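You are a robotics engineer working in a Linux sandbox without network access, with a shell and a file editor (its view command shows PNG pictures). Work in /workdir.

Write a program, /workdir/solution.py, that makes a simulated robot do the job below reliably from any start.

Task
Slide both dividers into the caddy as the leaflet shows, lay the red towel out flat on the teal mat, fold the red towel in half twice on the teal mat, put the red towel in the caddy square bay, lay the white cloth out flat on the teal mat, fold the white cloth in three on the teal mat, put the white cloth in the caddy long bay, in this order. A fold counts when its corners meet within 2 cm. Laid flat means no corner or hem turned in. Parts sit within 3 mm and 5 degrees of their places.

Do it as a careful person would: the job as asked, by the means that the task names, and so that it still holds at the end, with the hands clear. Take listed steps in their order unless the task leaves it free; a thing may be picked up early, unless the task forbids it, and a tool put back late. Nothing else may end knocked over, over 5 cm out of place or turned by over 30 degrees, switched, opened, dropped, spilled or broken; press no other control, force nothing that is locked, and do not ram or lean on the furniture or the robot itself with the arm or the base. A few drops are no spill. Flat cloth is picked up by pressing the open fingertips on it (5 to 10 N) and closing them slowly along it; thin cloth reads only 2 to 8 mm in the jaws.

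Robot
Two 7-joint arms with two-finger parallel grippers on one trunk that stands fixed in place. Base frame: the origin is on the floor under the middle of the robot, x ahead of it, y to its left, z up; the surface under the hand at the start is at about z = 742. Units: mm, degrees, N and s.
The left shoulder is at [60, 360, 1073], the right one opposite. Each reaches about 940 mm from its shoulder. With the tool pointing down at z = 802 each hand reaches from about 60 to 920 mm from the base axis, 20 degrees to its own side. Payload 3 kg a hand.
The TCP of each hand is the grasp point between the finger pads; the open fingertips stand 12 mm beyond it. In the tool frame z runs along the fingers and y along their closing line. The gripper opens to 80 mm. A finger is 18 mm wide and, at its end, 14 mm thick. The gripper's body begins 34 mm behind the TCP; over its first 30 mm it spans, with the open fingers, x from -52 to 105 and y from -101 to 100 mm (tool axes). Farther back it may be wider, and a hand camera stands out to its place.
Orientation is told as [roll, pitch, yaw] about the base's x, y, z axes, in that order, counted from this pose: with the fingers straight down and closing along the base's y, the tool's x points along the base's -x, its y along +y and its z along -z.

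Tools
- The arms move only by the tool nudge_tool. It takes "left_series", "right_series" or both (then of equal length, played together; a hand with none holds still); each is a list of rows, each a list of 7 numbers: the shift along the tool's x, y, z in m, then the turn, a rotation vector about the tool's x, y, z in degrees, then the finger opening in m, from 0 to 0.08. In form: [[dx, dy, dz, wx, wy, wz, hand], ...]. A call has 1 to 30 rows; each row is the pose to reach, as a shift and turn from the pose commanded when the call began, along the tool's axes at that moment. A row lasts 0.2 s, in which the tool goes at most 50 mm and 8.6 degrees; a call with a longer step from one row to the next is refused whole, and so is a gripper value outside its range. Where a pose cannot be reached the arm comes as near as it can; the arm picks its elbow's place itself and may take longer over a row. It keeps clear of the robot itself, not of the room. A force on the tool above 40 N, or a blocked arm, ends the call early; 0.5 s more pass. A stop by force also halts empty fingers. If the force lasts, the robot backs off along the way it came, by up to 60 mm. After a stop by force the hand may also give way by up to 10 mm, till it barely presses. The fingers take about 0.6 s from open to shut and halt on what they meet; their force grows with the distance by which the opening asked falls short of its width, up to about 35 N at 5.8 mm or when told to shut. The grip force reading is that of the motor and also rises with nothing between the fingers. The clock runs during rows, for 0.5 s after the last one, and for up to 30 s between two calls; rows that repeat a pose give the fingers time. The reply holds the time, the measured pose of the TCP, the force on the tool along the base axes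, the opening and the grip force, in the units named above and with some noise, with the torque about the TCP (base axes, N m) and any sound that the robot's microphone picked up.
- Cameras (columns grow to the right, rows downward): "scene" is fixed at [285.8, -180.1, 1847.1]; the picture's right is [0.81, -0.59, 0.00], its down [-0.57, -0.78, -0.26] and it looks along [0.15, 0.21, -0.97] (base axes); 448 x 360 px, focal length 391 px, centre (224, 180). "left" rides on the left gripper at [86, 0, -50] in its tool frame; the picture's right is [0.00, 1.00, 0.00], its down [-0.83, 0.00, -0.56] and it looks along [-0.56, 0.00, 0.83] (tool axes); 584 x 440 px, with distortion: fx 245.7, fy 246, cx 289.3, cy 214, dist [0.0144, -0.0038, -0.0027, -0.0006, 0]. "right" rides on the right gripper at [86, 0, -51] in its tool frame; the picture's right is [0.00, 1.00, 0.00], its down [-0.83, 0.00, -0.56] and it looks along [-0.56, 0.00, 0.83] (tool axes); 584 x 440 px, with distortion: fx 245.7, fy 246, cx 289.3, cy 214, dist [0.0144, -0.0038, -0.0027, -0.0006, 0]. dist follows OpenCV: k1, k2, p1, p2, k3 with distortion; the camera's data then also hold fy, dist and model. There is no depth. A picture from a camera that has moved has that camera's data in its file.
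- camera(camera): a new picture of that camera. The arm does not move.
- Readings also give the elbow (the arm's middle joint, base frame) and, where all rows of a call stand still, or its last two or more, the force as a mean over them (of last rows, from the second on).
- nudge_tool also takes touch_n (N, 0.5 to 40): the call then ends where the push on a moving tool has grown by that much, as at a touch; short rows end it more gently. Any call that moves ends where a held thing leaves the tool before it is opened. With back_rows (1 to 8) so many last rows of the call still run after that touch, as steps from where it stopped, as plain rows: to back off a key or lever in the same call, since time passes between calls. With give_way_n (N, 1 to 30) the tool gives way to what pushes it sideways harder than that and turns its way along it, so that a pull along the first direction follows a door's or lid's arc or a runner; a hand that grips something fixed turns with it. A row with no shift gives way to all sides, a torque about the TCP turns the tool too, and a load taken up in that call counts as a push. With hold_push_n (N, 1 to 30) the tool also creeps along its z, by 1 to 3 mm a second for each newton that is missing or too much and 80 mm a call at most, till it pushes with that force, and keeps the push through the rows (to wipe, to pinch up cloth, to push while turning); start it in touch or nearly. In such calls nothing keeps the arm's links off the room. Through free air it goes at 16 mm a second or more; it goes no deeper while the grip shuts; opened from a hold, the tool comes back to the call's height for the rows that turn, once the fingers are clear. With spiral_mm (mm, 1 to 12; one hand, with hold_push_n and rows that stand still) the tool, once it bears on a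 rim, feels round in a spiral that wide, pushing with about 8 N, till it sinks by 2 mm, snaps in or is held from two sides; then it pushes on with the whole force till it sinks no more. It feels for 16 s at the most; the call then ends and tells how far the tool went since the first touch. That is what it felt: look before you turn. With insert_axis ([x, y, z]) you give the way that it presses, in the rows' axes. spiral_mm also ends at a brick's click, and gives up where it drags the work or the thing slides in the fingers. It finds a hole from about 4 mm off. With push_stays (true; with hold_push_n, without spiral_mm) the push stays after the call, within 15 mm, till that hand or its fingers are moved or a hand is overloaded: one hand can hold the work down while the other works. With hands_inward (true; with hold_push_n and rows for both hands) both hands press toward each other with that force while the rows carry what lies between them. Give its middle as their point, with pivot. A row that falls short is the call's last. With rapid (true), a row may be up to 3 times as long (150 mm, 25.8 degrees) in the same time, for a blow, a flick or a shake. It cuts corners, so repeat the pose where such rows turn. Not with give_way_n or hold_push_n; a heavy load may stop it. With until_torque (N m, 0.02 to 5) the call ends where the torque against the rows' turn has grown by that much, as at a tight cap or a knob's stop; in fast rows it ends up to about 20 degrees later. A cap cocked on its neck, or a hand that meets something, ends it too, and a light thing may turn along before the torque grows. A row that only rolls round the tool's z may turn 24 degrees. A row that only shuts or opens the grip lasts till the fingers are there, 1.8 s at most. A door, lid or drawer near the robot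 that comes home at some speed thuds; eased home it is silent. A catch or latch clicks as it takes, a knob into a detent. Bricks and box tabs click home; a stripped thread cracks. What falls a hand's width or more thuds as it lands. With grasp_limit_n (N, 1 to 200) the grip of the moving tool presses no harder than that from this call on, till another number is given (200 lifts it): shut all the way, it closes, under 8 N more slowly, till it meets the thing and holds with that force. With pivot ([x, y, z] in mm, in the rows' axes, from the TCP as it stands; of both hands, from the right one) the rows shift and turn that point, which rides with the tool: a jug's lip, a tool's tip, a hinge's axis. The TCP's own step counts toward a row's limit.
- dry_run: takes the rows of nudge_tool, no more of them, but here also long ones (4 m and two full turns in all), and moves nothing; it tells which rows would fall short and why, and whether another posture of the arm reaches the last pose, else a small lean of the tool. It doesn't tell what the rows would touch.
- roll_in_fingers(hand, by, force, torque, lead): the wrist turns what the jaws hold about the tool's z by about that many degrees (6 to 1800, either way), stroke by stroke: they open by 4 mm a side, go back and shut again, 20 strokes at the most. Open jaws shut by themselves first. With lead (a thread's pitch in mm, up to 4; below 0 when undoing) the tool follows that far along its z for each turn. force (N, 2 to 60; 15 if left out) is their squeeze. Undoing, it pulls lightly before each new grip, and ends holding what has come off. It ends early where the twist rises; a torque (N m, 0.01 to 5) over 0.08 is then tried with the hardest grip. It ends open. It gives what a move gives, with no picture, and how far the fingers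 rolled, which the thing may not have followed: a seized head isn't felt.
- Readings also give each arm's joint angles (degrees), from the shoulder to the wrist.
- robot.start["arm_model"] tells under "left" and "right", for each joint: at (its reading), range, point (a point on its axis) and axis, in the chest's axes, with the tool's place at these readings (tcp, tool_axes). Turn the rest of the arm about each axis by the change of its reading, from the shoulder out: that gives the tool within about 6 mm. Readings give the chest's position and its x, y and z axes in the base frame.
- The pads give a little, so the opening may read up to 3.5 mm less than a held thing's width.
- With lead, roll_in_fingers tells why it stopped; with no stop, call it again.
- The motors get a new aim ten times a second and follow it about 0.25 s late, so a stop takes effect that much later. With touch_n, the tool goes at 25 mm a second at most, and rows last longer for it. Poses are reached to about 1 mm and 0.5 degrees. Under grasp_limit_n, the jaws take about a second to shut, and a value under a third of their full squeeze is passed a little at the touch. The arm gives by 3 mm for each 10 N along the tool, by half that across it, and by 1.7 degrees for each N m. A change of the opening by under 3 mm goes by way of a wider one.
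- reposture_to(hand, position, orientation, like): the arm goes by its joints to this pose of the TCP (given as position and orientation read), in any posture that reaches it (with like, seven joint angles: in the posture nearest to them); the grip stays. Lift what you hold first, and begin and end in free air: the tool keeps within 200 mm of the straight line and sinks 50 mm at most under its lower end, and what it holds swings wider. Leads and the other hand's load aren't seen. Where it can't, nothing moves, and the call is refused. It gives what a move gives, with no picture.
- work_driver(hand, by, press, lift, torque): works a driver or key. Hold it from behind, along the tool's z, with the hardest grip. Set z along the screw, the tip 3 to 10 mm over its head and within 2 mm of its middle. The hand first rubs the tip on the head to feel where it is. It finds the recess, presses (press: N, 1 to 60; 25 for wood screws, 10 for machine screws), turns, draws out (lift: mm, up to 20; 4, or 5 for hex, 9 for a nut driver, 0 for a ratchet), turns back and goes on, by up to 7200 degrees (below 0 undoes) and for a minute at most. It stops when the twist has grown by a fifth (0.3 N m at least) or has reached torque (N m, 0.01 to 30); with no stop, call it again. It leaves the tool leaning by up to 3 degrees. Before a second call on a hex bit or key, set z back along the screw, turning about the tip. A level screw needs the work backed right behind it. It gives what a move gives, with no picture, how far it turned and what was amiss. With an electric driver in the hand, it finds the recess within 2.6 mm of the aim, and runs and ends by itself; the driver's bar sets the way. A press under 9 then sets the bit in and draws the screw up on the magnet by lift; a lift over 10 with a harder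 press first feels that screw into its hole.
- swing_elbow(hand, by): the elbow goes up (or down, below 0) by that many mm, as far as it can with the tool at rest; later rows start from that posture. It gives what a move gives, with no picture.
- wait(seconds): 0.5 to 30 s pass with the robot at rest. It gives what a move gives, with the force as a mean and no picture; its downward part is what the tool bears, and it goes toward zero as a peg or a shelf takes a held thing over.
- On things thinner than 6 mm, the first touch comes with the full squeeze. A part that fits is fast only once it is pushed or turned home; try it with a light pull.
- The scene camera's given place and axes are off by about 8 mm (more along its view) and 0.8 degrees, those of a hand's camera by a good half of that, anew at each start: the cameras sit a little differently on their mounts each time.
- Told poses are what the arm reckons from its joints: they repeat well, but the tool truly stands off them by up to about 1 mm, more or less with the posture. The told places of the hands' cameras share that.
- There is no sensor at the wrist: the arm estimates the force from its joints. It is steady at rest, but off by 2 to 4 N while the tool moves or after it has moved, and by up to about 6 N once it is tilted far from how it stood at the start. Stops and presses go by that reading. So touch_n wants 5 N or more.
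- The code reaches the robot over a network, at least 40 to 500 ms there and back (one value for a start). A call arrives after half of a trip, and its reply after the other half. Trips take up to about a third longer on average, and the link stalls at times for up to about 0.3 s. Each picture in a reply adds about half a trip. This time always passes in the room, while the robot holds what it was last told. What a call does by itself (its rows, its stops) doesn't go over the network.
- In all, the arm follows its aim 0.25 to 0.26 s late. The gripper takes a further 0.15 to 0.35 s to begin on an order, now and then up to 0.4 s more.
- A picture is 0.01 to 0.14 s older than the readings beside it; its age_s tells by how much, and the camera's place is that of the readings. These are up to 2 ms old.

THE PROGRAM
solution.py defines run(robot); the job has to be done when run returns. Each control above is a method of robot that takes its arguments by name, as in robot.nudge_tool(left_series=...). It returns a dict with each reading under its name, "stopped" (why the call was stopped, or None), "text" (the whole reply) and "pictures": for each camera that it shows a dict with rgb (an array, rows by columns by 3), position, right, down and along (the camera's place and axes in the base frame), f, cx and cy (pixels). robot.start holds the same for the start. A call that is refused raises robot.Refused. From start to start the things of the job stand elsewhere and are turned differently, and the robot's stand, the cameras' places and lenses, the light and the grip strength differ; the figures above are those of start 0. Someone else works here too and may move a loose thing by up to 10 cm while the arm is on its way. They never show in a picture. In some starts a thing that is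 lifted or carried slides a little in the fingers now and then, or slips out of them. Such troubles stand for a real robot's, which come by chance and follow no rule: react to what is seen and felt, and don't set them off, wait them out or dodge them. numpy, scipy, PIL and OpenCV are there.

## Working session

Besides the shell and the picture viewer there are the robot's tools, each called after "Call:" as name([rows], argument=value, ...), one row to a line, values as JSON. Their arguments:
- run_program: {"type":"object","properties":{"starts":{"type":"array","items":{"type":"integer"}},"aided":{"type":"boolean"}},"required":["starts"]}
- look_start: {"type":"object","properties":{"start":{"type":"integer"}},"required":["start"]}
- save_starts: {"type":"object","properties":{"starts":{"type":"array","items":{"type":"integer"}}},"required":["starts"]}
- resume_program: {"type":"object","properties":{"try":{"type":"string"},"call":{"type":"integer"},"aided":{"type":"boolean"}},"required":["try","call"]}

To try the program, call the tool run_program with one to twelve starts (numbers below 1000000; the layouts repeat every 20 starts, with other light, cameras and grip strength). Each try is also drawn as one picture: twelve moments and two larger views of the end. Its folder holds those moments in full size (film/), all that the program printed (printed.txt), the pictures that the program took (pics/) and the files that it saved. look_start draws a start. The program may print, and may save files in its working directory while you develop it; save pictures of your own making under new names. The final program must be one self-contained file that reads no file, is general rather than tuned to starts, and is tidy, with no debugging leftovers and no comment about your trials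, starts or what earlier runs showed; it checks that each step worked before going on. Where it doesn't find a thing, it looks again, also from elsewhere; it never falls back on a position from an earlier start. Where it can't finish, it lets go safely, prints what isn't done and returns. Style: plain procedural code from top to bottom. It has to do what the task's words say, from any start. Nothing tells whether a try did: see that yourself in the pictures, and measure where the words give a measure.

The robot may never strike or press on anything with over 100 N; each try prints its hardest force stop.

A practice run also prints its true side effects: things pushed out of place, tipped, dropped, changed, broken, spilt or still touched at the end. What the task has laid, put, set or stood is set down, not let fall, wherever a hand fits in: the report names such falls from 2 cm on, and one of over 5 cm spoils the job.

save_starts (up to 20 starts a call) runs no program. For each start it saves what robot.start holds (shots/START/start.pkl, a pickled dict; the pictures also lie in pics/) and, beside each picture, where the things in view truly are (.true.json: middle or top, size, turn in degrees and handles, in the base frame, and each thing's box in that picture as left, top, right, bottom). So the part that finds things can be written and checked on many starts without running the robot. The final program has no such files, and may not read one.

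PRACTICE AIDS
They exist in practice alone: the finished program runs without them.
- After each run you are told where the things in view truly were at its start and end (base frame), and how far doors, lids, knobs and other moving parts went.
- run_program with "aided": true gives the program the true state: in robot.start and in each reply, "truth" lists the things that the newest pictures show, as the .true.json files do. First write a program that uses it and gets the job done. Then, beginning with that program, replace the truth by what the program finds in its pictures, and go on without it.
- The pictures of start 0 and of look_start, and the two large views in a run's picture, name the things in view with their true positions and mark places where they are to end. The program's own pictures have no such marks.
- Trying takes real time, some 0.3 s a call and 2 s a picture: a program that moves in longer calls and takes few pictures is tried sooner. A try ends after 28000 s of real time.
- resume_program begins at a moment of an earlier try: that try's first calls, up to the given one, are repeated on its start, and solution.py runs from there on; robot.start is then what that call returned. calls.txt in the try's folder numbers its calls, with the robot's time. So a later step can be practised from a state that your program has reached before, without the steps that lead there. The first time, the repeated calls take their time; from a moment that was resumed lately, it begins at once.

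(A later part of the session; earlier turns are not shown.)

```bash
cd /workdir/dev; cat p20_vision.py p30_survey.py
```

```text
# ---------------------------------------------------------------- seeing

def mounted(view, mount):
    """The view as seen from a camera that sits off its told place by mount (shift, then turn, in its own axes)."""
    place, frame = view["told"]
    return dict(view, place=place + frame @ mount[:3],
                frame=frame @ Rotation.from_rotvec(mount[3:6], degrees=True).as_matrix())


def view_of(picture, hand):
    frame = Rotation.from_matrix(np.column_stack([picture["right"], picture["down"], picture["along"]])).as_matrix()
    lens = np.array([[picture["f"], 0, picture["cx"]], [0, picture.get("fy", picture["f"]), picture["cy"]], [0, 0, 1.0]])
    view = mounted({"rgb": np.asarray(picture["rgb"], np.float32) * STATE["balance"][hand],
                    "told": (np.array(picture["position"], float), frame),
                    "lens": lens, "dist": np.array(picture.get("dist", np.zeros(5)), float),
                    "tcp": position(hand), "tool": axes(hand), "opening": opening(hand)}, STATE["mount"][hand])
    view["free"] = clear_of_hand(view)
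    return view


def look(hand):
    return view_of(STATE["robot"].camera(camera=hand)["pictures"][hand], hand)


def pixels_of(view, points):
    """Where the points show in the picture; points out of sight get a place outside it."""
    local = (np.asarray(points, float) - view["place"]) @ view["frame"]
    depth = np.maximum(local[..., 2], 1e-6)
    x, y = local[..., 0] / depth, local[..., 1] / depth
    excess = np.maximum(np.hypot(x, y) / 1.9, 1.0)
    x, y = x / excess, y / excess
    k1, k2, p1, p2, k3 = view["dist"]
    r2 = x * x + y * y
    swell = 1 + r2 * (k1 + r2 * (k2 + r2 * k3))
    u = view["lens"][0, 0] * (x * swell + 2 * p1 * x * y + p2 * (r2 + 2 * x * x)) + view["lens"][0, 2]
    v = view["lens"][1, 1] * (y * swell + 2 * p2 * x * y + p1 * (r2 + 2 * y * y)) + view["lens"][1, 2]
    return np.stack([u, v], axis=-1)


def rays_of(view, pixels):
    flat = cv2.undistortPoints(np.asarray(pixels, float).reshape(-1, 1, 2), view["lens"], view["dist"]).reshape(-1, 2)
    return np.column_stack([flat, np.ones(len(flat))]) @ view["frame"].T


def on_plane(view, pixels, point, normal=UP):
    """Where the pixels' rays meet the plane through the point."""
    rays = rays_of(view, pixels)
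    return view["place"] + rays * ((np.asarray(point) - view["place"]) @ normal / (rays @ normal))[:, None]


def sample(image, pixels, outside=0.0):
    pixels = np.asarray(pixels, np.float32)
    return cv2.remap(image, pixels[..., 0].copy(), pixels[..., 1].copy(), cv2.INTER_LINEAR,
                     borderMode=cv2.BORDER_CONSTANT, borderValue=(outside,) * 3)


def tints(rgb):
    """Redness and blueness against green, each between -1 and 1 and free of brightness."""
    red, green, blue = np.moveaxis(cv2.GaussianBlur(rgb, (0, 0), 0.8), -1, 0)
    return (red - green) / (red + green + 6), (blue - green) / (blue + green + 6)


def light(view, weights):
    """A mix of the colour channels in linear light, in which blurred edges keep their place."""
    return (128 * (view["rgb"] / 128) ** 2.1) @ np.float32(weights)


def colour_mask(rgb, colour):
    redness, blueness = tints(rgb)
    if colour == "teal":
        return (redness < -0.17) & (blueness > -0.2)
    if colour == "yellow":
        return (blueness < -0.6) & (redness < 0.4)
    if colour == "red":
        return (redness + 0.6 * blueness > 0.13) & (redness > 0.12) & (blueness > -0.45)
    neutral = (redness > -0.12) & (redness < 0.16) & (blueness > -0.15 + 0.2 * np.maximum(redness, 0))
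    return neutral & (rgb.sum(axis=-1) > 12)


def blobs(mask, least):
    """The connected parts of a mask that have at least so many pixels, largest first."""
    count, labels, stats, _ = cv2.connectedComponentsWithStats(mask.astype(np.uint8), connectivity=4)
    order = 1 + np.argsort(-stats[1:, cv2.CC_STAT_AREA])
    return [labels == k for k in order if stats[k, cv2.CC_STAT_AREA] >= least]


def clear_of_hand(view):
    """The part of a hand's picture that its own fingers and body leave free."""
    free = np.ones(view["rgb"].shape[:2], np.uint8)
    half = view["opening"] / 2
    for side in (-1, 1):
        for box in ([(x, y, z) for x in (-14, 14) for y in (half - 4, half + 19) for z in (-14, 16)],
                    [(x, y, z) for x in (-16, 17) for y in (half + 2, half + 33) for z in (-6, -36)]):
            corners = view["tcp"] + np.array(box) * [1, side, 1] @ view["tool"].T
            cv2.fillConvexPoly(free, cv2.convexHull(pixels_of(view, corners).astype(np.int32)), 0)
    body = view["tcp"] + np.array([[24, 0, -29]]) @ view["tool"].T
    free[max(int(pixels_of(view, body)[0, 1]), 0):] = 0
    return free


def plan(view, z, middle, half, grain=1.0):
    """A picture of the plane at height z from straight above: rows run along x, columns along y."""
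    ticks = np.arange(-half, half + grain / 2, grain)
    xs, ys = np.meshgrid(middle[0] + ticks, middle[1] + ticks, indexing="ij")
    pixels = pixels_of(view, np.stack([xs, ys, np.full_like(xs, z)], axis=-1))
    return {"rgb": sample(view["rgb"], pixels), "seen": sample(view["free"].astype(np.float32), pixels) > 0.99,
            "origin": np.asarray(middle[:2], float) - half, "grain": grain}


def outline(chart, mask):
    """The outer border of a mask in a plan, as points in the base frame, counter-clockwise."""
    borders, _ = cv2.findContours(mask.astype(np.uint8), cv2.RETR_EXTERNAL, cv2.CHAIN_APPROX_NONE)
    points = chart["origin"] + max(borders, key=len)[:, 0, ::-1] * chart["grain"]
    return points if cv2.contourArea(points.astype(np.float32), True) > 0 else points[::-1]


def box_round(points):
    """Middle, heading of the longer side, length and width of the least rectangle round the points."""
    middle, (length, width), angle = cv2.minAreaRect(np.asarray(points, np.float32))
    if length < width:
        length, width, angle = width, length, angle + 90
    return np.array(middle, float), wrapped(angle, 0, 180), length, width


def box_corners(middle, angle, length, width, z):
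    along = towards(angle)
    return np.array([at(middle + a * along * length / 2 + b * across(along) * width / 2, z)
                     for a, b in ((-1, -1), (1, -1), (1, 1), (-1, 1))])


def edge_pixels(view, signal, start, end, inward, search, least):
    """Where the signal rises most steeply towards the inside, near the picture of the line from start to end."""
    shares = np.linspace(0.06, 0.94, 40)[:, None]
    points = start + (end - start) * shares
    base = pixels_of(view, points)
    run = pixels_of(view, points + unit(end - start)) - base
    normal = np.column_stack([-run[:, 1], run[:, 0]]) / np.maximum(np.linalg.norm(run, axis=1), 1e-9)[:, None]
    normal *= np.sign(np.sum(normal * (pixels_of(view, points + inward) - base), axis=1))[:, None]
    offsets = np.arange(-search - 2, search + 2.01, 0.25)
    grid = base[:, None] + normal[:, None] * offsets[:, None]
    sideways = normal[:, None, ::-1] * [1, -1]
    profiles = np.mean([sample(signal, grid + k * sideways) for k in (-2, -1, 0, 1, 2)], axis=0)
    slopes = 4 * ndimage.gaussian_filter1d(profiles, 3.0, axis=1, order=1)
    peaks = 1 + np.argmax(slopes[:, 1:-1], axis=1)
    before, top, after = (slopes[np.arange(len(base)), peaks + k] for k in (-1, 0, 1))
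    found = offsets[peaks] + 0.125 * (after - before) / np.maximum(2 * top - before - after, 1e-6)
    free = sample(view["free"].astype(np.float32), grid).min(axis=1) > 0.99
    return (base + normal * found[:, None])[free & (np.abs(found) < search) & (top > least)]


def misses(view, pixels, start, end):
    """How many pixels each of these lies off the picture of the line from start to end."""
    if not len(pixels):
        return np.zeros(0)
    return rays_of(view, pixels) @ unit(np.cross(start - view["place"], end - view["place"])) * view["lens"][0, 0]


# ---------------------------------------------------------------- the bench, the mat and the caddy

def lift_clear(hands):
    """Raise low hands straight up, clear of everything on the bench."""
    clear = STATE["mat"]["z"] + 150
    low = {hand: (at(position(hand), clear),) for hand in hands if position(hand)[2] < clear - 10}
    if low:
        move(low)


def park(*hands):
    """Raise the hands and draw them back to their own sides."""
    lift_clear(hands)
    for hand in hands:
        place = np.array([410.0, 470.0 * SIDE[hand], STATE["mat"]["z"] + 270])
        if np.linalg.norm(position(hand) - place) < 10:
            continue
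        if not holding(hand):
            swing(hand, place, turned(-30 * SIDE[hand]))
        if np.linalg.norm(position(hand) - place) > 10:
            move({hand: (place, turned(-30 * SIDE[hand]))})


def let_go():
    """Set down on the mat whatever the hands hold, and draw them back."""
    for hand in HANDS:
        if holding(hand):
            if not holding(other(hand)):
                park(other(hand))
                over = at(STATE["mat"]["middle"], max(position(hand)[2], STATE["mat"]["z"] + 150))
                move({hand: [(at(position(hand), over[2]),), (over, turned())]})
            lowering = {each: (at(position(each), STATE["mat"]["z"] + TIP + 6),) for each in HANDS if holding(each)}
            move(lowering, step=5.0, touch_n=8)
            set_grip({each: 40.0 for each in lowering}, 2)
    park(*HANDS)


def look_down(hand, xy, height, yaw=0.0):
    """A picture from that high over a point of the bench."""
    place, pose = camera_pose(at(xy, STATE["mat"]["z"] + height), yaw)
    lift_clear([hand])
    if abs(elbow_offset(hand)) > 25:
        swing(hand, place, pose)
    go({hand: (place, pose, 80.0)}, rest=1)
    return look(hand)


def search(finder, what, hands=HANDS):
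    """Look over the bench, from one place after another, until the finder gives something."""
    for x, y, height in ((520, 290, 450), (500, 130, 480), (650, 400, 480), (400, 480, 420)):
        for hand in (hand for hand in hands if not holding(hand)):
            if abs(position(other(hand))[1]) < 380 and y < 250:
                park(other(hand))
            found = finder(look_down(hand, (x, y * SIDE[hand]), height))
            if found is not None:
                return found
    raise Trouble(f"the {what} was not found")


def spot_mat(view):
    chart = plan(view, STATE["mat"]["z"], view["place"], 600, 2.0)
    for part in blobs(colour_mask(chart["rgb"], "teal"), 10000)[:1]:
        middle, angle, length, width = box_round(outline(chart, part))
        if width > 0.75 * MAT_SIZE[1]:
            return {"middle": middle, "angle": angle, "length": length, "width": width, "z": STATE["mat"]["z"]}
    return None


def feel_mat(hand):
    """Find the mat's height by resting the shut fingertips on it."""
    mat = STATE["mat"]
    go({hand: [(at(mat["middle"], mat["z"] + 160), turned(), 0.0), (at(mat["middle"], mat["z"] + TIP + 18),)]}, rest=1)
    if not move({hand: (at(mat["middle"], mat["z"] - 10),)}, step=3.0, touch_n=6):
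        raise Trouble("the mat was not felt")
    play({hand: [(position(hand), axes(hand), 0.0)] * 6}, hold_push_n=6)
    show("felt", [hand])  #D
    mat["z"] = position(hand)[2] - TIP - 0.5
    go({hand: (position(hand) + 100 * UP, None, 80.0)})


def calibrate(hand):
    """Find how the hand's camera truly sits, and the mat's place, from views of the mat's edges."""
    mat = STATE["mat"]
    views = []
    for ahead, height, yaw, pitch in ((0, 350, -75 * SIDE[hand], 24), (0, 350, 75 * SIDE[hand], 24),
                                      (-140, 220, 0, -3), (35, 260, 0, 36)):
        go({hand: camera_pose(at(mat["middle"] + [ahead, 0], mat["z"] + height), yaw, pitch)}, rest=1)
        views.append(look(hand))
    guess = np.array([0, 0, 0, 0, 0, 0, *mat["middle"], mat["angle"], mat["length"], mat["width"], mat["z"]], float)
    for reach in (22, 6, 2.5):
        corners = box_corners(guess[6:8], *guess[8:])
        edges = [(view, k, edge_pixels(mounted(view, guess), light(view, (-1, 1, 0)), corners[k - 1], corners[k],
                                       unit(2 * corners.mean(axis=0) - corners[k - 1] - corners[k]), reach, 3))
                 for view in views for k in range(4)]

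        def errors(values):
            box = box_corners(values[6:8], *values[8:])
            return np.concatenate([misses(mounted(view, values), pixels, box[k - 1], box[k]) for view, k, pixels in edges]
                                  + [values[:3] / 20, values[3:6] / 2, [2 * (values[11] - mat["z"])]])

        guess = least_squares(errors, guess, loss="soft_l1", f_scale=0.3).x
    if np.sum(np.abs(errors(guess)) < 0.5) < 250:
        raise Trouble(f"the {hand} camera could not be set by the mat's edges")
    STATE["mount"][hand] = guess[:6]
    STATE["mat"] = {"middle": guess[6:8], "angle": guess[8], "length": guess[9], "width": guess[10], "z": mat["z"]}
    log("calibrated", hand, guess)  #D
    tint = np.median(views[0]["rgb"][colour_mask(views[0]["rgb"], "teal")], axis=0)
    STATE["balance"][hand] = np.float32(MAT_TINT * tint[1] / tint)


def mat_heading():
    return wrapped(STATE["mat"]["angle"], 0, 90)


def on_mat(ahead, left):
    """A point given from the mat's middle, along its sides."""
    return STATE["mat"]["middle"] + ahead * towards(mat_heading()) + left * across(towards(mat_heading()))


def rim_level():
    return STATE["mat"]["z"] - MAT_THICKNESS + CADDY_HEIGHT


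def spot_caddy(view):
    """The caddy's rough place: a grey square with coloured bench all round it."""
    grain = 4.0
    chart = plan(view, rim_level(), view["place"], 560, grain)
    grey = np.where(chart["seen"], 2.0 * colour_mask(chart["rgb"], "grey") - 1, 0).astype(np.float32)
    ticks = np.arange(-60, 61) * grain
    xs, ys = np.meshgrid(ticks, ticks, indexing="ij")
    best = (0.0, None)
    for angle in range(-45, 45, 3):
        c, s = towards(angle)
        inside = CADDY_SIZE / 2 - np.maximum(np.abs(c * xs + s * ys), np.abs(c * ys - s * xs))
        band, ring = (inside > 0) & (inside < 40), (inside < 0) & (inside > -14)
        score = cv2.filter2D(grey, -1, np.float32(band / band.sum() - ring / ring.sum()), borderType=cv2.BORDER_CONSTANT)
        if score.max() > best[0]:
            cell = np.array(np.unravel_index(np.argmax(score), score.shape))
            best = (score.max(), {"middle": chart["origin"] + cell * grain, "angle": float(angle)})
    return best[1] if best[0] > 1.1 else None


def fit_caddy(view, caddy):
    """The caddy's exact place, from the outline of its rounded rim; None if the picture does not bear it out."""
    signal = -np.abs(light(view, (1, -1, 0))) - np.abs(light(view, (0, 1, -1)))
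    yellow = ndimage.binary_dilation(colour_mask(view["rgb"], "yellow"), iterations=2)
    view = dict(view, free=view["free"] & ~yellow)
    guess = np.array([*caddy["middle"], caddy["angle"], 0.0])

    def sides(values):
        for k in range(4):
            outward = towards(values[2] + 90 * k)
            from_outside = (view["place"][:2] - values[:2]) @ outward > CADDY_SIZE / 2
            z = rim_level() + values[3] - (CADDY_HEIGHT - 2 if from_outside else 2)
            middle = values[:2] + outward * (CADDY_SIZE / 2 - 2)
            yield at(middle - 150 * across(outward), z), at(middle + 150 * across(outward), z), at(outward, 0)

    for reach in (12, 4, 2):
        edges = [edge_pixels(view, signal, start + 2 * outward, end + 2 * outward, -outward, reach, 2.5)
                 for start, end, outward in sides(guess)]

        def errors(values):
            parts = [[values[3] / 2], (values[:3] - guess[:3]) / 100]
            for pixels, (start, end, outward) in zip(edges, sides(values)):
                clear = unit(np.cross(end - start, start - view["place"]))
                clear *= 2 * np.sign(clear @ outward)
                parts.append(misses(view, pixels, start + clear, end + clear))
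            return parts

        guess = least_squares(lambda values: np.concatenate(errors(values)), guess, loss="cauchy", f_scale=0.5).x
    agreeing = [np.sum(np.abs(part) < 0.8) for part in errors(guess)[2:]]
    if sorted(agreeing)[1] < 6 or sum(agreeing) < 40:
        return None
    return {"middle": guess[:2], "angle": guess[2]}


def in_caddy(caddy, along, left):
    """A point given in the caddy's own axes: along the long divider, and towards the short one's side."""
    return caddy["middle"] + along * towards(caddy["angle"]) + left * across(towards(caddy["angle"]))


def ribs_show(view, caddy):
    """How plainly ribs show where the leaflet has the three slots, on walls that are otherwise smooth."""
    wall = CADDY_SIZE / 2 - 8
    shade = np.log(cv2.GaussianBlur(view["rgb"].mean(axis=2), (0, 0), 0.6) + 8)
    total = 0.0
    for slot, run in (((-wall, LONG_SLOT), (0, 1)), ((wall, LONG_SLOT), (0, 1)), ((SHORT_SLOT, wall), (1, 0))):
        grid = [[at(in_caddy(caddy, *(np.array(slot) + k * np.array(run))), rim_level() - depth) for k in range(-14, 15)]
                for depth in range(4, 28, 4)]
        total += np.abs(np.diff(sample(shade, pixels_of(view, grid)), axis=1)).mean()
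    return total


def find_caddy():
    """Find the caddy and which way round it stands."""
    for height in (360, 420):
        caddy = search(spot_caddy, "caddy", ("right", "left"))
        hand = nearer_hand(caddy["middle"])
        hand = other(hand) if holding(hand) else hand
        park(other(hand))
        view = look_down(hand, caddy["middle"], height)
        caddy = fit_caddy(view, spot_caddy(view) or caddy)
        if caddy is not None:
            ways = [dict(caddy, angle=wrapped(caddy["angle"] + turn)) for turn in (0, 90, 180, 270)]
            STATE["caddy"] = max(ways, key=lambda way: ribs_show(view, way))
            return
    raise Trouble("the caddy's rim was not made out")


def survey():
    """Find the mat, set both cameras by it, and find the caddy."""
    STATE["mat"] = search(spot_mat, "teal mat")
    for hand in ("right", "left"):
        park(other(hand))
        if hand == "right":
            feel_mat(hand)
        calibrate(hand)
    park("left")
    find_caddy()
```

```bash
cd /workdir/dev; cat p40_dividers.py dbg.py; cat e31.py e30.py e29.py
```

```text
# ---------------------------------------------------------------- the dividers
# A plate is a dict of its middle, its length and its frame: along it, through it, and up its height.

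def standing_plate(kind, xy, angle, top):
    return {"middle": at(xy, top - DIVIDER_HEIGHT / 2), "length": DIVIDER_LENGTH[kind],
            "frame": Rotation.from_euler("z", angle, degrees=True).as_matrix()}


def plate_point(plate, along=0.0, through=0.0, up=0.0):
    return plate["middle"] + plate["frame"] @ [along, through, up]


def shifted(plate, change):
    """The plate shifted along and turned about its own axes."""
    return dict(plate, middle=plate_point(plate, *change[:3]),
                frame=plate["frame"] @ Rotation.from_rotvec(change[3:], degrees=True).as_matrix())


def seated_plate(kind):
    """Where the leaflet has this divider."""
    caddy = STATE["caddy"]
    top = rim_level() - CADDY_HEIGHT + CADDY_WALL + DIVIDER_HEIGHT
    if kind == "long":
        return standing_plate(kind, in_caddy(caddy, 0, LONG_SLOT), caddy["angle"], top)
    left = (LONG_SLOT + DIVIDER_THICKNESS / 2 + CADDY_SIZE / 2 - CADDY_WALL) / 2
    return standing_plate(kind, in_caddy(caddy, SHORT_SLOT, left), caddy["angle"] - 90, top)


def fit_plate(view, plate, free, reaches=(9, 3, 2), lowest=-math.inf):
    """Fit the plate to its yellow outline above the lowest level, changing only the free ones of its six freedoms.

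    Returns the plate and how many points of the outline agree with it.
    """
    half = np.array([plate["length"], DIVIDER_THICKNESS, DIVIDER_HEIGHT]) / 2
    signal = light(view, (0, 0.2, -1))
    near_yellow = ndimage.binary_dilation(colour_mask(view["rgb"], "yellow"), iterations=2).astype(np.float32)
    for reach in reaches:
        eye = (view["place"] - plate["middle"]) @ plate["frame"]
        edges = []
        for (a, b, run), sign_a, sign_b in itertools.product(((0, 1, 2), (1, 2, 0), (2, 0, 1)), (-1, 1), (-1, 1)):
            if (sign_a * eye[a] > half[a]) == (sign_b * eye[b] > half[b]):
                continue
            ends = np.zeros((2, 3))
            ends[:, a], ends[:, b], ends[:, run] = sign_a * half[a], sign_b * half[b], (-half[run], half[run])
            start, end = (plate_point(plate, *point) for point in ends)
            if min(start[2], end[2]) < lowest:
                ends[:, 2] = np.maximum(ends[:, 2], lowest - plate["middle"][2])
                start, end = (plate_point(plate, *point) for point in ends)
                if run != 2:
                    continue
            if run != 1:
                pixels = edge_pixels(view, signal, start, end, unit(plate["middle"] - (start + end) / 2), reach, 1.0)
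                if len(pixels):
                    edges.append((ends, pixels[sample(near_yellow, pixels[None])[0] > 0.5]))

        def moved(values):
            change = np.zeros(6)
            change[list(free)] = values
            return shifted(plate, change)

        def errors(values):
            trial = moved(values)
            return np.concatenate([values / 30] + [misses(view, pixels, plate_point(trial, *ends[0]), plate_point(trial, *ends[1]))
                                                   for ends, pixels in edges])

        best = least_squares(errors, np.zeros(len(free)), loss="cauchy", f_scale=max(0.6, reach / 6)).x
        agreeing = int(np.sum(np.abs(errors(best)[len(free):]) < 1.0))
        plate = moved(best)
    return plate, agreeing


def spot_divider(view, kind):
    """The rough place of the divider's upper edge, taking it to be standing, and the breadth it shows."""
    top = seated_plate(kind)["middle"][2] + DIVIDER_HEIGHT / 2
    for part in blobs(ndimage.binary_closing(colour_mask(view["rgb"], "yellow") & (view["free"] > 0)), 120):
        points = on_plane(view, np.argwhere(part)[:, ::-1], top * UP)[:, :2]
        middle, angle, length, width = box_round(points)
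        if 0.8 < length / DIVIDER_LENGTH[kind] < 1.1 and width < 80:
            sideways = across(towards(angle))
            middle = middle + sideways * np.sign((middle - view["place"][:2]) @ sideways) * max(width / 2 - 2, 0)
            return standing_plate(kind, middle, angle, top), width
    return None


def find_divider(kind):
    """Find the divider; the long one's frame is turned so that its ribs lie as they must in the caddy."""
    plate, _ = search(lambda view: spot_divider(view, kind), kind + " divider")
    hand = nearer_hand(plate["middle"])
    park(other(hand))
    sideways = plate["frame"][:2, 1] * np.sign((np.array([400.0, 200.0 * SIDE[hand]]) - plate["middle"][:2]) @ plate["frame"][:2, 1])
    for aside, height in ((150, 380), (-150, 400)):
        view = look_down(hand, plate["middle"][:2] + aside * sideways, height)
        plate, width = spot_divider(view, kind) or (plate, None)
        if width is None:
            continue
        if width > 40:
            raise Trouble("the divider lies flat")
        plate, agreeing = fit_plate(view, plate, (0, 1, 5), (6, 3, 2))
        log("found", plate["middle"], heading(plate["frame"][:, 0]), width, agreeing)  #D
        if agreeing < 45:
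            continue
        if kind == "long":
            view = look_down(hand, plate["middle"][:2], 300)
            blueness = tints(view["rgb"])[1]
            ways = [shifted(plate, [0, 0, 0, 0, 0, turn]) for turn in (0, 180)]
            ribs = [sample(blueness, pixels_of(view, [[plate_point(way, SHORT_SLOT + along, through, 6)
                                                       for along in (-5, -4, 4, 5) for through in (5, 6, 7)]])).mean()
                    for way in ways]
            log("ribs", np.array(ribs) * 10)  #D
            plate = ways[int(np.argmin(ribs))]
        return plate
    raise Trouble(f"the {kind} divider was not made out")


def in_hand(hand, plate):
    return dict(plate, middle=(plate["middle"] - position(hand)) @ axes(hand), frame=axes(hand).T @ plate["frame"])


def out_of_hand(hand, held):
    return dict(held, middle=position(hand) + axes(hand) @ held["middle"], frame=axes(hand) @ held["frame"])


def hand_for(held, plate, raised=0.0):
    """The waypoint that puts the held plate in the given one's place, or so much above it."""
    pose = plate["frame"] @ held["frame"].T
    return plate["middle"] + raised * UP - pose @ held["middle"], pose


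def check_holding(hand, what):
    if not holding(hand):
        raise Trouble(f"the {what} is not in the fingers")


def take_divider(hand, plate, goal):
    """Grip the standing plate by its upper edge, at a spot that the hand can also bring to the goal, and lift it."""
    options = []
    for along, turn in itertools.product(np.arange(-plate["length"] / 2 + 42, plate["length"] / 2 - 41, 7.0), (0, 180)):
        if plate["length"] > 200 and abs(along - SHORT_SLOT) < 24:
            continue
        yaws = [wrapped(heading(each["frame"][:, 0]) + turn, -70 * SIDE[hand]) for each in (plate, goal)]
        stretch = max(stretch_to(hand, plate_point(each, along)) for each in (plate, goal))
        options.append((abs(along) + 10 * max(stretch - REACH + 8, 0) + sum(abs(yaw + 40 * SIDE[hand]) for yaw in yaws),
                        along, yaws[0]))
    _, along, yaw = min(options)
    spot = plate_point(plate, along, 0, DIVIDER_HEIGHT / 2 - 11)
    go({hand: (spot + 70 * UP, turned(yaw), 24.0)})
    if move({hand: (spot,)}, step=14.0, rest=1):
        raise Trouble("the fingers met something over the divider")
    set_grip({hand: 0.0}, 2)
    check_holding(hand, "divider")
    held = in_hand(hand, plate)
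    held["middle"][1] = 0.0
    held["frame"] = np.round(held["frame"])
    go({hand: (spot + 70 * UP,)}, step=15.0)
    return held


def look_along(hand, held):
    """Measure the caddy with the holding hand's camera, first setting that by the plate, which runs midway between the fingers."""
    view = look(hand)
    half = np.array([[0.0, DIVIDER_THICKNESS / 2, 0.0], [0.0, -DIVIDER_THICKNESS / 2, 0.0]]) @ axes(hand).T
    plate = out_of_hand(hand, held)
    middle = (position(hand) - plate["middle"]) @ plate["frame"][:, 0]
    run = np.sign(axes(hand)[:, 0] @ plate["frame"][:, 0])
    start, end = (plate_point(plate, middle + run * reach, 0, DIVIDER_HEIGHT / 2) for reach in (30, 70))
    flanks = [edge_pixels(view, light(view, (0, 0.2, -1)), start + side, end + side, -unit(side), 12, 1.0) for side in half]
    if min(len(flank) for flank in flanks) >= 15:
        offset = np.mean([np.median((on_plane(view, flank, start, plate["frame"][:, 2]) - start) @ axes(hand)[:, 1]) for flank in flanks])
        log("through", offset * 10, [len(flank) for flank in flanks])  #D
        if abs(offset) < 3:
            STATE["mount"][hand] = STATE["mount"][hand] + offset * np.array([-1.15, 0, 0, 0, 0.22, 0])
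            view = mounted(view, STATE["mount"][hand])
    caddy = fit_caddy(view, STATE["caddy"])
    log("along", caddy and (caddy["middle"].round(2).tolist(), round(caddy["angle"], 2)))  #D
    if caddy is None:
        raise Trouble("the caddy is not where it was")
    STATE["caddy"] = caddy


def look_from_side(hand, held):
    """Measure with the other hand's camera, against the caddy, how far along, how high and how level the plate is held."""
    plate = out_of_hand(hand, held)
    sideways = plate["frame"][:, 1] * -SIDE[hand] * np.sign(plate["frame"][1, 1])
    go({other(hand): (*camera_pose(plate["middle"] + 320 * sideways + 200 * UP, heading(-sideways), -24.0), 80.0)}, rest=1)
    view = look(other(hand))
    yellow = ndimage.binary_opening(colour_mask(view["rgb"], "yellow"))
    points = (on_plane(view, np.argwhere(yellow)[:, ::-1], plate["middle"], sideways) - plate["middle"]) @ plate["frame"]
    points = points[(np.abs(points[:, 0]) < plate["length"] / 2 + 30) & (np.abs(points[:, 2]) < 48 + 0.2 * np.abs(points[:, 0]))]
    if len(points) < 400:
        raise Trouble("the divider was not seen in the fingers")
    middle, angle, _, _ = box_round(points[:, [0, 2]])
    plate, agreeing = fit_plate(view, shifted(plate, [middle[0], 0, middle[1], 0, -angle, 0]), (0, 1, 2, 4), (7, 3, 2))
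    caddy = fit_caddy(view, STATE["caddy"])
    if agreeing < 45 or caddy is None:
        raise Trouble("the divider was not made out over the caddy")
    along = towards(caddy["angle"])
    error = (caddy["middle"] - STATE["caddy"]["middle"]) @ along
    new = in_hand(hand, dict(plate, middle=plate["middle"] - at(error * along, 0)))
    new["middle"][1] = 0.0
    log("side", agreeing, "caddy err", error, "d", new["middle"] - held["middle"], Rotation.from_matrix(new["frame"] @ held["frame"].T).as_rotvec(degrees=True), "now", out_of_hand(hand, new)["middle"])  #D
    return new


def plate_width(view):
    """How broad the held plate shows to its own hand's camera, which changes at once if it shifts in the fingers."""
    return colour_mask(view["rgb"], "yellow")[60:160, 200:380].sum() / 100


def aim_divider(hand, kind, held):
    """Bring the held divider over the caddy, measure both, and bring it over its slots."""
    clear = CADDY_HEIGHT + 38
    caddy = STATE["caddy"]
    left = LONG_SLOT if kind == "long" else 62.0
    lengthwise = standing_plate(kind, in_caddy(caddy, 0, left), caddy["angle"], rim_level() + 14)
    if abs(wrapped(heading(hand_for(held, lengthwise)[1][:, 0]), 180) - 180) > 100 and kind == "short":
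        lengthwise = shifted(lengthwise, [0, 0, 0, 0, 0, 180])
    hover, pose = hand_for(held, lengthwise, clear)
    go({hand: [(at(position(hand), hover[2]),), (hover, pose)]}, step=30.0, rest=1)
    check_holding(hand, "divider")
    look_along(hand, held)
    held = look_from_side(hand, held)
    tshow(kind + " divider")  #D
    if kind == "short":
        park(other(hand))
    hover, pose = hand_for(held, seated_plate(kind), clear)
    go({hand: (hover, pose)}, step=30.0, rest=1)
    check_holding(hand, "divider")
    if kind == "short":
        look_along(hand, held)
    return held


def slide_in(hand, kind, held):
    """Lower the held divider into its slots, aiming afresh whenever it catches."""
    depth = CADDY_HEIGHT - CADDY_WALL
    for along, through, turn in ((0, 0, 0), (0, 0, 0), (0.7, 0, 0.2), (-0.7, 0, -0.2), (0, 0.8, 0), (0, -0.8, 0),
                                 (0.7, 0.6, -0.2), (-0.7, -0.6, 0.2)):
        try:
            held = aim_divider(hand, kind, held)
        except Trouble as trouble:
            print(f"{kind} divider: {trouble}")
            log("TROUBLE aim", trouble); show()  #D
            check_holding(hand, "divider")
            find_caddy()
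            continue
        goal = shifted(seated_plate(kind), [along, through, 0, 0, 0, turn])
        if kind == "short":
            go({hand: [hand_for(held, shifted(goal, [-2.5, 0, 0, 0, 0, 0]), raised) for raised in (depth + 24, depth + 8)]},
               step=15.0)
        else:
            go({hand: hand_for(held, goal, depth + 14)}, step=15.0)
        settle(hand, *hand_for(held, goal, depth + 4))
        show("settled", [hand]); log("want", hand_for(held, goal, depth + 4)[0])  #D
        before = plate_width(look(hand))
        tshow(kind + " divider")  #D
        why = move({hand: hand_for(held, goal, depth - 12)}, step=3.0, touch_n=9)
        after = plate_width(look(hand))
        show("entered", [hand]); log("width", before, after); tshow(kind + " divider")  #D
        if why or abs(after - before) > 0.07 * before:
            continue
        move({hand: hand_for(held, goal, -4.0)}, step=5.0, touch_n=9)
        show("bottom", [hand]); tshow(kind + " divider")  #D
        if out_of_hand(hand, held)["middle"][2] - goal["middle"][2] < 6:
            return
    raise Trouble(f"the {kind} divider does not go into its slots")


def is_seated(hand, kind):
    """Whether the divider's upper edge runs where it should, seen slantwise."""
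    goal = seated_plate(kind)
    sideways = goal["frame"][:2, 1] * np.sign((SHOULDER[hand] - goal["middle"][:2]) @ goal["frame"][:2, 1])
    spot = at(goal["middle"][:2] + 190 * sideways, goal["middle"][2] + 260)
    go({hand: [(at(position(hand), max(position(hand)[2], spot[2] - 150)),), (*camera_pose(spot, heading(-sideways), 5.0), 80.0)]}, rest=1)
    view = look(hand)
    plate, agreeing = fit_plate(view, goal, (0, 2, 4), (6, 3, 2), rim_level() + 2)
    rises = [plate_point(plate, end)[2] - goal["middle"][2] for end in (-goal["length"] / 2, goal["length"] / 2)]
    log("seated?", agreeing, np.array(rises), (plate["middle"] - goal["middle"]) @ goal["frame"])  #D
    return agreeing >= 25 and max(np.abs(rises)) < 2.5


def fit_divider(kind):
    for _ in range(4):
        try:
            plate = find_divider(kind)
            hand = nearer_hand(plate["middle"])
            held = take_divider(hand, plate, seated_plate(kind))
            slide_in(hand, kind, held)
            set_grip({hand: 20.0})
            go({hand: (position(hand) + 60 * UP,)})
            park(other(hand))
            if is_seated(hand, kind):
                return
        except Trouble as trouble:
            print(f"{kind} divider: {trouble}")
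            log("TROUBLE", trouble); show(); shot("scene", f"trouble{int(STATE['reading']['time'])}"); tshow(kind + " divider"); tshow("caddy")  #D
            let_go()
    raise Trouble(f"the {kind} divider is not in its place")


# ---- debugging helpers (not part of the final program)
import pickle, time, json
_T0 = time.time()
_STARTS = [[440.7, 390.9, 1061.3, 482.9, -54.1, 1009.8], [567.7, 380.4, 1040.0, 558.8, -120.7, 1001.8], [484.6, 297.8, 989.7, 409.2, -33.4, 1062.1], [543.4, 417.4, 992.3, 481.3, -61.7, 1011.0], [444.5, 288.9, 980.6, 482.6, -48.0, 1041.8], [448.1, 360.9, 1049.0, 538.0, -112.3, 989.2], [492.8, 434.7, 1067.6, 621.3, -107.8, 1082.1], [507.5, 372.0, 1026.2, 482.2, -53.0, 1015.3], [522.2, 314.7, 1016.4, 407.7, -43.5, 1079.7], [492.3, 339.7, 1021.4, 600.6, -125.3, 1082.4], [548.1, 420.9, 1014.2, 406.9, -55.6, 1047.4], [482.6, 345.3, 1042.8, 408.4, -41.6, 1068.1], [538.2, 365.0, 1080.3, 478.6, -78.6, 1016.0], [399.6, 351.4, 1047.3, 577.4, -138.1, 985.7], [511.2, 396.5, 981.2, 581.6, -145.9, 1032.3], [469.8, 300.3, 1062.8, 667.0, -125.9, 1005.1], [430.6, 339.7, 1015.6, 409.0, -33.8, 1086.0], [574.8, 385.6, 1053.0, 409.4, -35.6, 1048.1], [544.4, 383.7, 1066.9, 615.1, -102.4, 1083.8], [452.5, 311.0, 1042.3, 614.8, -114.5, 1047.4]]
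def variant(robot):
    p = np.array(robot.start["left_position"] + robot.start["right_position"])
    return int(np.argmin([np.linalg.norm(p - q) for q in _STARTS]))
def log(*a):
    with open("log.txt", "a") as f:
        print("[%.0f|%.0f]" % (STATE["reading"]["time"], time.time() - _T0), *[np.round(x, 1).tolist() if isinstance(x, (np.ndarray, float, np.floating)) else x for x in a], file=f)
def show(tag="", hands=HANDS):
    r = STATE["reading"]
    log(tag, *[f"{h[0]}: {r[h+'_position']} {r[h+'_orientation']} F{r[h+'_wrist_force']} w{r[h+'_grip_width']} g{r[h+'_grasp_force']}" for h in hands], r["stopped"] or "")
def tfind(name, r=None):
    for t in (r or STATE["reading"]).get("truth") or []:
        if t["name"] == name: return t
def tshow(name, tag=""):
    t = tfind(name)
    if t and "own_corners" in t: log(tag, name, [[int(v) for v in c] for c in t["own_corners"]], "open", 100*t["lies_open"], "top", t["top_z"])
    elif t: log(tag, name, t.get("centre"), t.get("yaw"), t.get("tilt"))
    return t
def shot(cam, name):
    r = STATE["robot"].camera(camera=cam)
    q = dict(r["pictures"][cam]); q["truth"] = r.get("truth"); q["cam"] = cam
    q["read"] = {k: v for k, v in STATE["reading"].items() if k not in ("pictures", "truth", "arm_model")}
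    pickle.dump(q, open(name + ".pkl", "wb"))
    if r.get("truth"): STATE["reading"]["truth"] = r["truth"]
    return q
def dbegin(robot):
    STATE.update(robot=robot, reading=robot.start, grip={h: (0.0 if robot.start[h + "_grasp_force"] > 10 else robot.start[h + "_grip_width"]) for h in HANDS})
    STATE.update(balance={h: np.ones(3, np.float32) for h in HANDS}, mount={h: np.zeros(6) for h in HANDS}, mat={"z": SURFACE})
_N = [0]
def look(hand):
    _N[0] += 1
    r = STATE["robot"].camera(camera=hand)
    q = dict(r["pictures"][hand]); q["truth"] = r.get("truth"); q["cam"] = hand
    q["read"] = {k: v for k, v in STATE["reading"].items() if k not in ("pictures", "truth", "arm_model")}
    q["state"] = {k: v for k, v in STATE.items() if k not in ("robot", "reading")}
    import sys
    q["caller"] = [sys._getframe(k).f_code.co_name for k in (1, 2)]
    pickle.dump(q, open("v%03d.pkl" % _N[0], "wb"))
    if r.get("truth"): STATE["reading"]["truth"] = r["truth"]
    log("look", _N[0], hand, *q["caller"])
    return view_of(q, hand)
def watch_arm():
    j = np.radians(STATE["reading"]["left_joint angles"]); m = 316 * np.sin(-j[1]) * np.sin(j[0])
    if m > 105: log("WALL", int(m), position("left").astype(int).tolist(), np.degrees(j).astype(int).tolist())
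def dcloth(colour, b, tag=""):
    log("CLOTH", _N[0], tag, b["middle"], b["angle"], "LxW", b["length"], b["width"], "gap", b["gap"], "area%", 100 * b["area"] / CLOTH_SIDE ** 2)
    tshow(CLOTH_NAME[colour])
def quick(robot):
    """Stand-in for the survey: one calibration of the left camera."""
    STATE["mat"] = {"middle": np.array([525.0, 40.0]), "angle": 0.0, "length": 340.0, "width": 320.0, "z": 742.0}
    STATE["caddy"] = {"middle": np.array([510.0, -295.0]), "angle": 0.0}
    park("right"); calibrate("left")
def quickstate():
    STATE["mat"] = {"middle": np.array([525.0, 40.0]), "angle": 0.0, "length": 340.0, "width": 320.0, "z": 742.0}
    STATE["caddy"] = {"middle": np.array([510.0, -295.0]), "angle": 0.0}
def quick_dividers():
    """Open loop, for cloth experiments only."""
    park("right")
    for kind, y in (("long", 472.5), ("short", 417.0)):
        plate = standing_plate(kind, (510.0, y), 0.0, 794.0); goal = seated_plate(kind)
        held = take_divider("left", plate, goal)
        hover, pose = hand_for(held, goal, 70)
        go({"left": [(at(position("left"), hover[2]),), (hover, pose)]}, step=40.0)
        settle("left", *hand_for(held, goal, 42))
        move({"left": hand_for(held, goal, -2)}, step=5.0, touch_n=9); show("put " + kind, ["left"])
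        set_grip({"left": 20.0}); go({"left": (position("left") + 90 * UP,)})
def quick_red_away():
    grip = {"start": np.array([449.0, 309.0]), "end": np.array([449.0, 309.0]), "wide": 70.0, "pose": turned(-45)}
    pinch({"left": grip})
    move({"left": [(np.array([449.0, 309.0, 1000.0]),), (np.array([450.0, -225.0, 1000.0]), turned(-45)), (np.array([450.0, -225.0, 830.0]),)]})
    set_grip({"left": 60.0}); move({"left": (np.array([450.0, -225.0, 980.0]),)})
def run(robot):
    dbegin(robot); v=variant(robot)
    k=[0,2,3,5,6,9,10,11,4,12,14,16].index(v)
    quickstate()
    var=[dict(low=7),dict(low=13),dict(wides=(28,72)),dict(wides=(44,78)),dict(wides=(36,64)),dict(wides=(28,60),again=26.0),dict(again=40.0),dict(again=0),
         dict(wides=(44,72),low=14,fore=3),dict(wides=(32,66),slide=24),dict(wides=(36,78),again=34.0,low=14,high=30),dict(wide2=64.0)][k]
    TUNE.update(prefer=1.0,rounds=5,good=0.925); STATE['cloth']='red towel'
    park('right'); calibrate('left')
    TUNE.update(var); log('VAR','red',var)
    try:
        cloth=flatten('red',np.array([450.0,310.0]))
        for _ in range(3):
            try: near=fold_in_half(cloth); break
            except Trouble as t: log('TROUBLE',t); let_go(); cloth=see_cloth('red',cloth['middle']); dcloth('red',cloth)
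        cloth=see_cloth('red',near); dcloth('red',cloth,'F1')
        cloth=see_cloth('red',fold_again(cloth)); dcloth('red',cloth,'F2')
    except Trouble as t:
        print('FAILED',t); log('FAILED',t); show()
def run(robot):
    dbegin(robot); STATE.update(_ST); STATE['mat']['z']=742.0
    cloth=spot_cloth([look('left')],'red'); dcloth('red',cloth)
    cloth=see_cloth('red',fold_in_half(cloth)); dcloth('red',cloth,'F1')
    cloth=see_cloth('red',fold_again(cloth)); dcloth('red',cloth,'F2')
def run(robot):
    dbegin(robot); v=variant(robot)
    k=[0,2,3,5,6,9,10,11,4,12,14,16].index(v)
    quickstate()
    if k<8:
        col='red'
        var=[dict(mode='one',leans=(0,0),rims=(5,0),tip=0,steady=0),dict(mode='one',leans=(0,0),rims=(5,4),tip=-25,steady=1),
             dict(mode='one',leans=(0,0),rims=(5,0),tip=25,steady=1),dict(mode='one',leans=(0,0),rims=(5,10),tip=0,steady=1),
             dict(mode='two',leans=(0,-13),rims=(5,3),slide=10,steady=1),dict(mode='two',leans=(0,-13),rims=(5,3),slide=14,steady=0),
             dict(mode='two',leans=(-8,-8),rims=(5,3),slide=14,steady=1),dict(mode='two',leans=(3,-14),rims=(4,6),slide=12,steady=1)][k]
        TUNE.update(prefer=1.0,rounds=5,good=0.925)
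    else:
        col='white'
        var=dict(zover=[-8,-3][k%2],steady=(k//2)%2,bite=(34,28,[44,48][k%2],30))
        TUNE.update(prefer=0.0,rounds=4,good=0.925)
        try: quick_dividers()
        except Trouble as t: log('DIV',t); set_grip({'left':40.0})
        quick_red_away()
    park('right'); feel_mat('left'); calibrate('left')
    TUNE.update(var); log('VAR',col,var)
    try:
        (do_red if col=='red' else do_white)()
        if TUNE['mode']=='two' or col=='white':
            park('left'); look_down('right',bay_middle(col),300); log('CLOTH',_N[0],'END',bay_middle(col)); tshow(CLOTH_NAME[col])
    except Trouble as t:
        print('FAILED',t); log('FAILED',t); show()
```

```bash
cd /workdir/dev; cp p60_cloth.py old_p60_m.txt; grep -n "def fold_again" -A48 old_p60_i.txt; grep -n "def fold_over" -A30 old_p60_i.txt; cat ed.py; ls ../runs | tail -20; cat /tmp/h.py /tmp/t.py /tmp/g.py
```

```text
439:def fold_again(cloth):
440-    """Take the far end of the doubled cloth by both corners and lay it on the near end."""
441-    ahead, left = cloth_axes(cloth, SLANT)
442-    grips = far_edge_grips(cloth, SLANT, 2, TUNE["insets"])
443-    pinch_pair(grips)
444-    goals, gap = {}, np.linalg.norm(grips["left"]["end"] - grips["right"]["end"])
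445-    for (hand, grip), inset in zip(grips.items(), TUNE["insets"]):
446-        end = end_spot(cloth, -ahead, SIDE[hand] * left, inset) + (grip["bite"] - TUNE["over"]) * ahead
447-        reach, goals[hand] = np.linalg.norm(end - grip["end"]) / 2, []
448-        for share, height, lean in ((0.12, 0.33 * reach, 0.2), (0.35, 0.58 * reach, 0.6), (0.55, 0.6 * reach, 0.9),
449-                                    (0.8, max(0.33 * reach + 8, TUNE["foldh"] + 8), 1), (0.97, TUNE["foldh"] + 4, 1), (1, TUNE["foldh"], 1)):
450-            pose = leaning(upright(hand, heading(ahead) - 90 * SIDE[hand], gap), -ahead, lean * TUNE["tilt"])
451-            goals[hand].append((at(grip["end"] + share * (end - grip["end"]), STATE["mat"]["z"] + height) - TIP * pose[:, 2], pose))
452-    carry({hand: points[:3] for hand, points in goals.items()}, step=16.0, rest=1)
453-    show("mid"); [shot(h, "m_%04d_%s2" % (STATE["reading"]["time"], h[0])) for h in HANDS]; tshow("red towel", "hang")  #D
454-    carry({hand: points[3:] for hand, points in goals.items()}, step=16.0, rest=1)
455-    show("fold2"); [shot(h, "t_%04d_%s2" % (STATE["reading"]["time"], h[0])) for h in HANDS]; tshow("red towel", "hang")  #D
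456-    if TUNE["fall"]:
457-        drop_edge(HANDS, -ahead, TUNE["wide2"])
458-    release(HANDS, TUNE["wide2"])
459-    return cloth["middle"] - CLOTH_SIDE / 4 * ahead
460-
461-
462-def fold_in_three(cloth):
463-    """Pinch a crease a third of the way in from the far hem and draw it over to the near hem."""
464-    ahead, left = cloth_axes(cloth)
465-    spots = {hand: crease_spot(cloth, SIDE[hand] * left, -ahead, TUNE["zshare"]) for hand in HANDS}
466-    pinch({hand: face_grip(spots[hand][0], upright(hand, heading(ahead) - 90 * SIDE[hand])) for hand in HANDS})
467-    carry({hand: [(over_mat(spots[hand][1] + (20 - TUNE["zover"] + back) * ahead, height),)
468-                  for back, height in ((130, 30), (75, 42), (25, 24), (0, 8))] for hand in HANDS}, step=16.0, rest=1)
469-    release(HANDS)
470-    return cloth["middle"] - CLOTH_SIDE / 3 * ahead
471-
472-
473-def lift_folded(cloth, slant, layers, insets):
474-    """Take the folded cloth by both ends of its far crease and lift it clear; returns the hands' gap and how long it hangs."""
475-    ahead, _ = cloth_axes(cloth, slant)
476-    grips = far_edge_grips(cloth, slant, layers, insets)
477-    pinch_pair(grips)
478-    held, gap = (grips["left"]["end"] + grips["right"]["end"]) / 2, hands_gap()
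479-    hanging = np.linalg.norm(edge_point(cloth["border"], held, -ahead) - held)
480-    carry(together(side_by_side(held - 0.25 * hanging * ahead, gap, 0.6 * hanging, heading(ahead)),
481-                   side_by_side(held - 0.6 * hanging * ahead, gap, hanging + CADDY_HEIGHT + 35, heading(ahead))), step=16.0)
482-    [shot(h, "t_%04d_%s1" % (STATE["reading"]["time"], h[0])) for h in HANDS]; tshow("red towel" if layers == 4 else "white cloth", "hang")  #D
483-    return gap, hanging
484-
485-
486-def leant_forward(middle, gap, height, turn, lean):
487-    poses = {hand: leaning(upright(hand, turn - 90 * SIDE[hand], gap), towards(turn), lean) for hand in HANDS}
class Ed:
    def __init__(s,f): s.f='/workdir/dev/'+f; s.s=open(s.f).read()
    def sub(s,a,b):
        assert s.s.count(a)==1,(s.s.count(a),a); s.s=s.s.replace(a,b)
    def span(s,a,b,new):
        assert s.s.count(a)==1,(s.s.count(a),a); i=s.s.index(a); j=s.s.index(b,i) if b else len(s.s); s.s=s.s[:i]+new+s.s[j:]
    def save(s): open(s.f,'w').write(s.s)
036_start2
036_start3
036_start4
036_start5
036_start6
036_start9
037_start0
038_start0
039_start0
039_start10
039_start11
039_start12
039_start14
039_start16
039_start2
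039_start3
039_start4
039_start5
039_start6
039_start9
exec(open('/workdir/dev/off.py').read())
import ast
for d in runs(int(sys.argv[1])):
    if sys.argv[2:] and d.split('start')[1] not in sys.argv[2:]: continue
    L=open(d+'/log.txt').read().split('\n'); print('==',d[5:])
    for i,l in enumerate(L):
        if ' F1 ' in l:
            ang=float(re.search(r'\] (\S+) LxW',l)[1]); a=towards(wrapped(ang,-45,180)); F=np.column_stack([a,across(a)])
            mid=np.array(eval(l[l.index('[',5):l.index(']',l.index('[',5))+1])); break
    else: continue
    for l in L[i:]:
        if '[[' in l and 'red' in l:
            c=np.array(ast.literal_eval(l[l.index('[['):l.index(']]')+2]),float)
            print('  ',l.split()[0],np.column_stack([(c[:,:2]-mid)@F,c[:,2]-742]).astype(int).tolist(),l.split()[-1])
        elif 'pinched' in l or 'JOLT' in l or 'WALL' in l or 'elbow' in l or 'swung' in l: print('  ',l[:150])
exec(open('/workdir/dev/off.py').read())
d=runs(int(sys.argv[1]))[0] if len(sys.argv)<3 else f'runs/{int(sys.argv[1]):03d}_start{sys.argv[2]}'
ims=[]
for f in sorted(glob.glob(d+'/t_*'))+sorted(glob.glob(d+'/v*.pkl'))[-2:]:
    im=np.array(pickle.load(open(f,'rb'))['rgb']).astype(np.float32); im=255*(im/255)**0.7
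    im=im[110:410,139:439] if '/t_' in f else cv2.resize(im[20:420,92:492],(300,300),interpolation=cv2.INTER_AREA)
    im=np.clip(im,0,255).astype(np.uint8).copy(); cv2.putText(im,os.path.basename(f)[:-4],(2,12),0,0.45,(255,255,0),1); ims.append(im)
tile(ims,5,'v/a.png')
exec(open('/workdir/dev/off.py').read())
ims=[]; S=int(os.environ.get('S',170)); N=int(os.environ.get('N',9))
for d in runs(int(sys.argv[1])):
    if sys.argv[2:] and d.split('start')[1] not in sys.argv[2:]: continue
    row=[]
    for f in sorted(glob.glob(d+'/t_*')):
        im=np.array(pickle.load(open(f,'rb'))['rgb']).astype(np.float32)[120:400,149:429]; im=255*(im/255)**0.6
        im=np.clip(cv2.resize(im,(S,S),interpolation=cv2.INTER_AREA),0,255).astype(np.uint8); cv2.putText(im,d[14:]+' '+f[-6:-4],(2,12),0,0.45,(255,255,0),1); row.append(im)
    L=[l.split() for l in open(d+'/log.txt')]
    for l in L:
      if l[1:2]==['CLOTH'] and l[3] in('F2','END'):
        v=loadv(d,int(l[2])); txt=' '.join(l); mid=np.array(eval(txt[txt.index('[',2):txt.index(']',txt.index('[',2))+1]))
        c=plan(v,748,mid,110,1.0); im=np.clip(c['rgb']*1.3,0,255).astype(np.uint8).copy()
        for t in v['truth'].values():
            for p in t.get('own_corners',[]): cv2.circle(im,tuple(int(x) for x in ((np.array(p[:2])-c['origin']))[::-1]),2,(0,255,0))
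        row.append(cv2.resize(im[::-1,::-1].copy(),(S,S),interpolation=cv2.INTER_AREA))
    if row: ims+=(row+[np.zeros((S,S,3),np.uint8)]*N)[:N]
tile(ims,N,'v/a.png')
```

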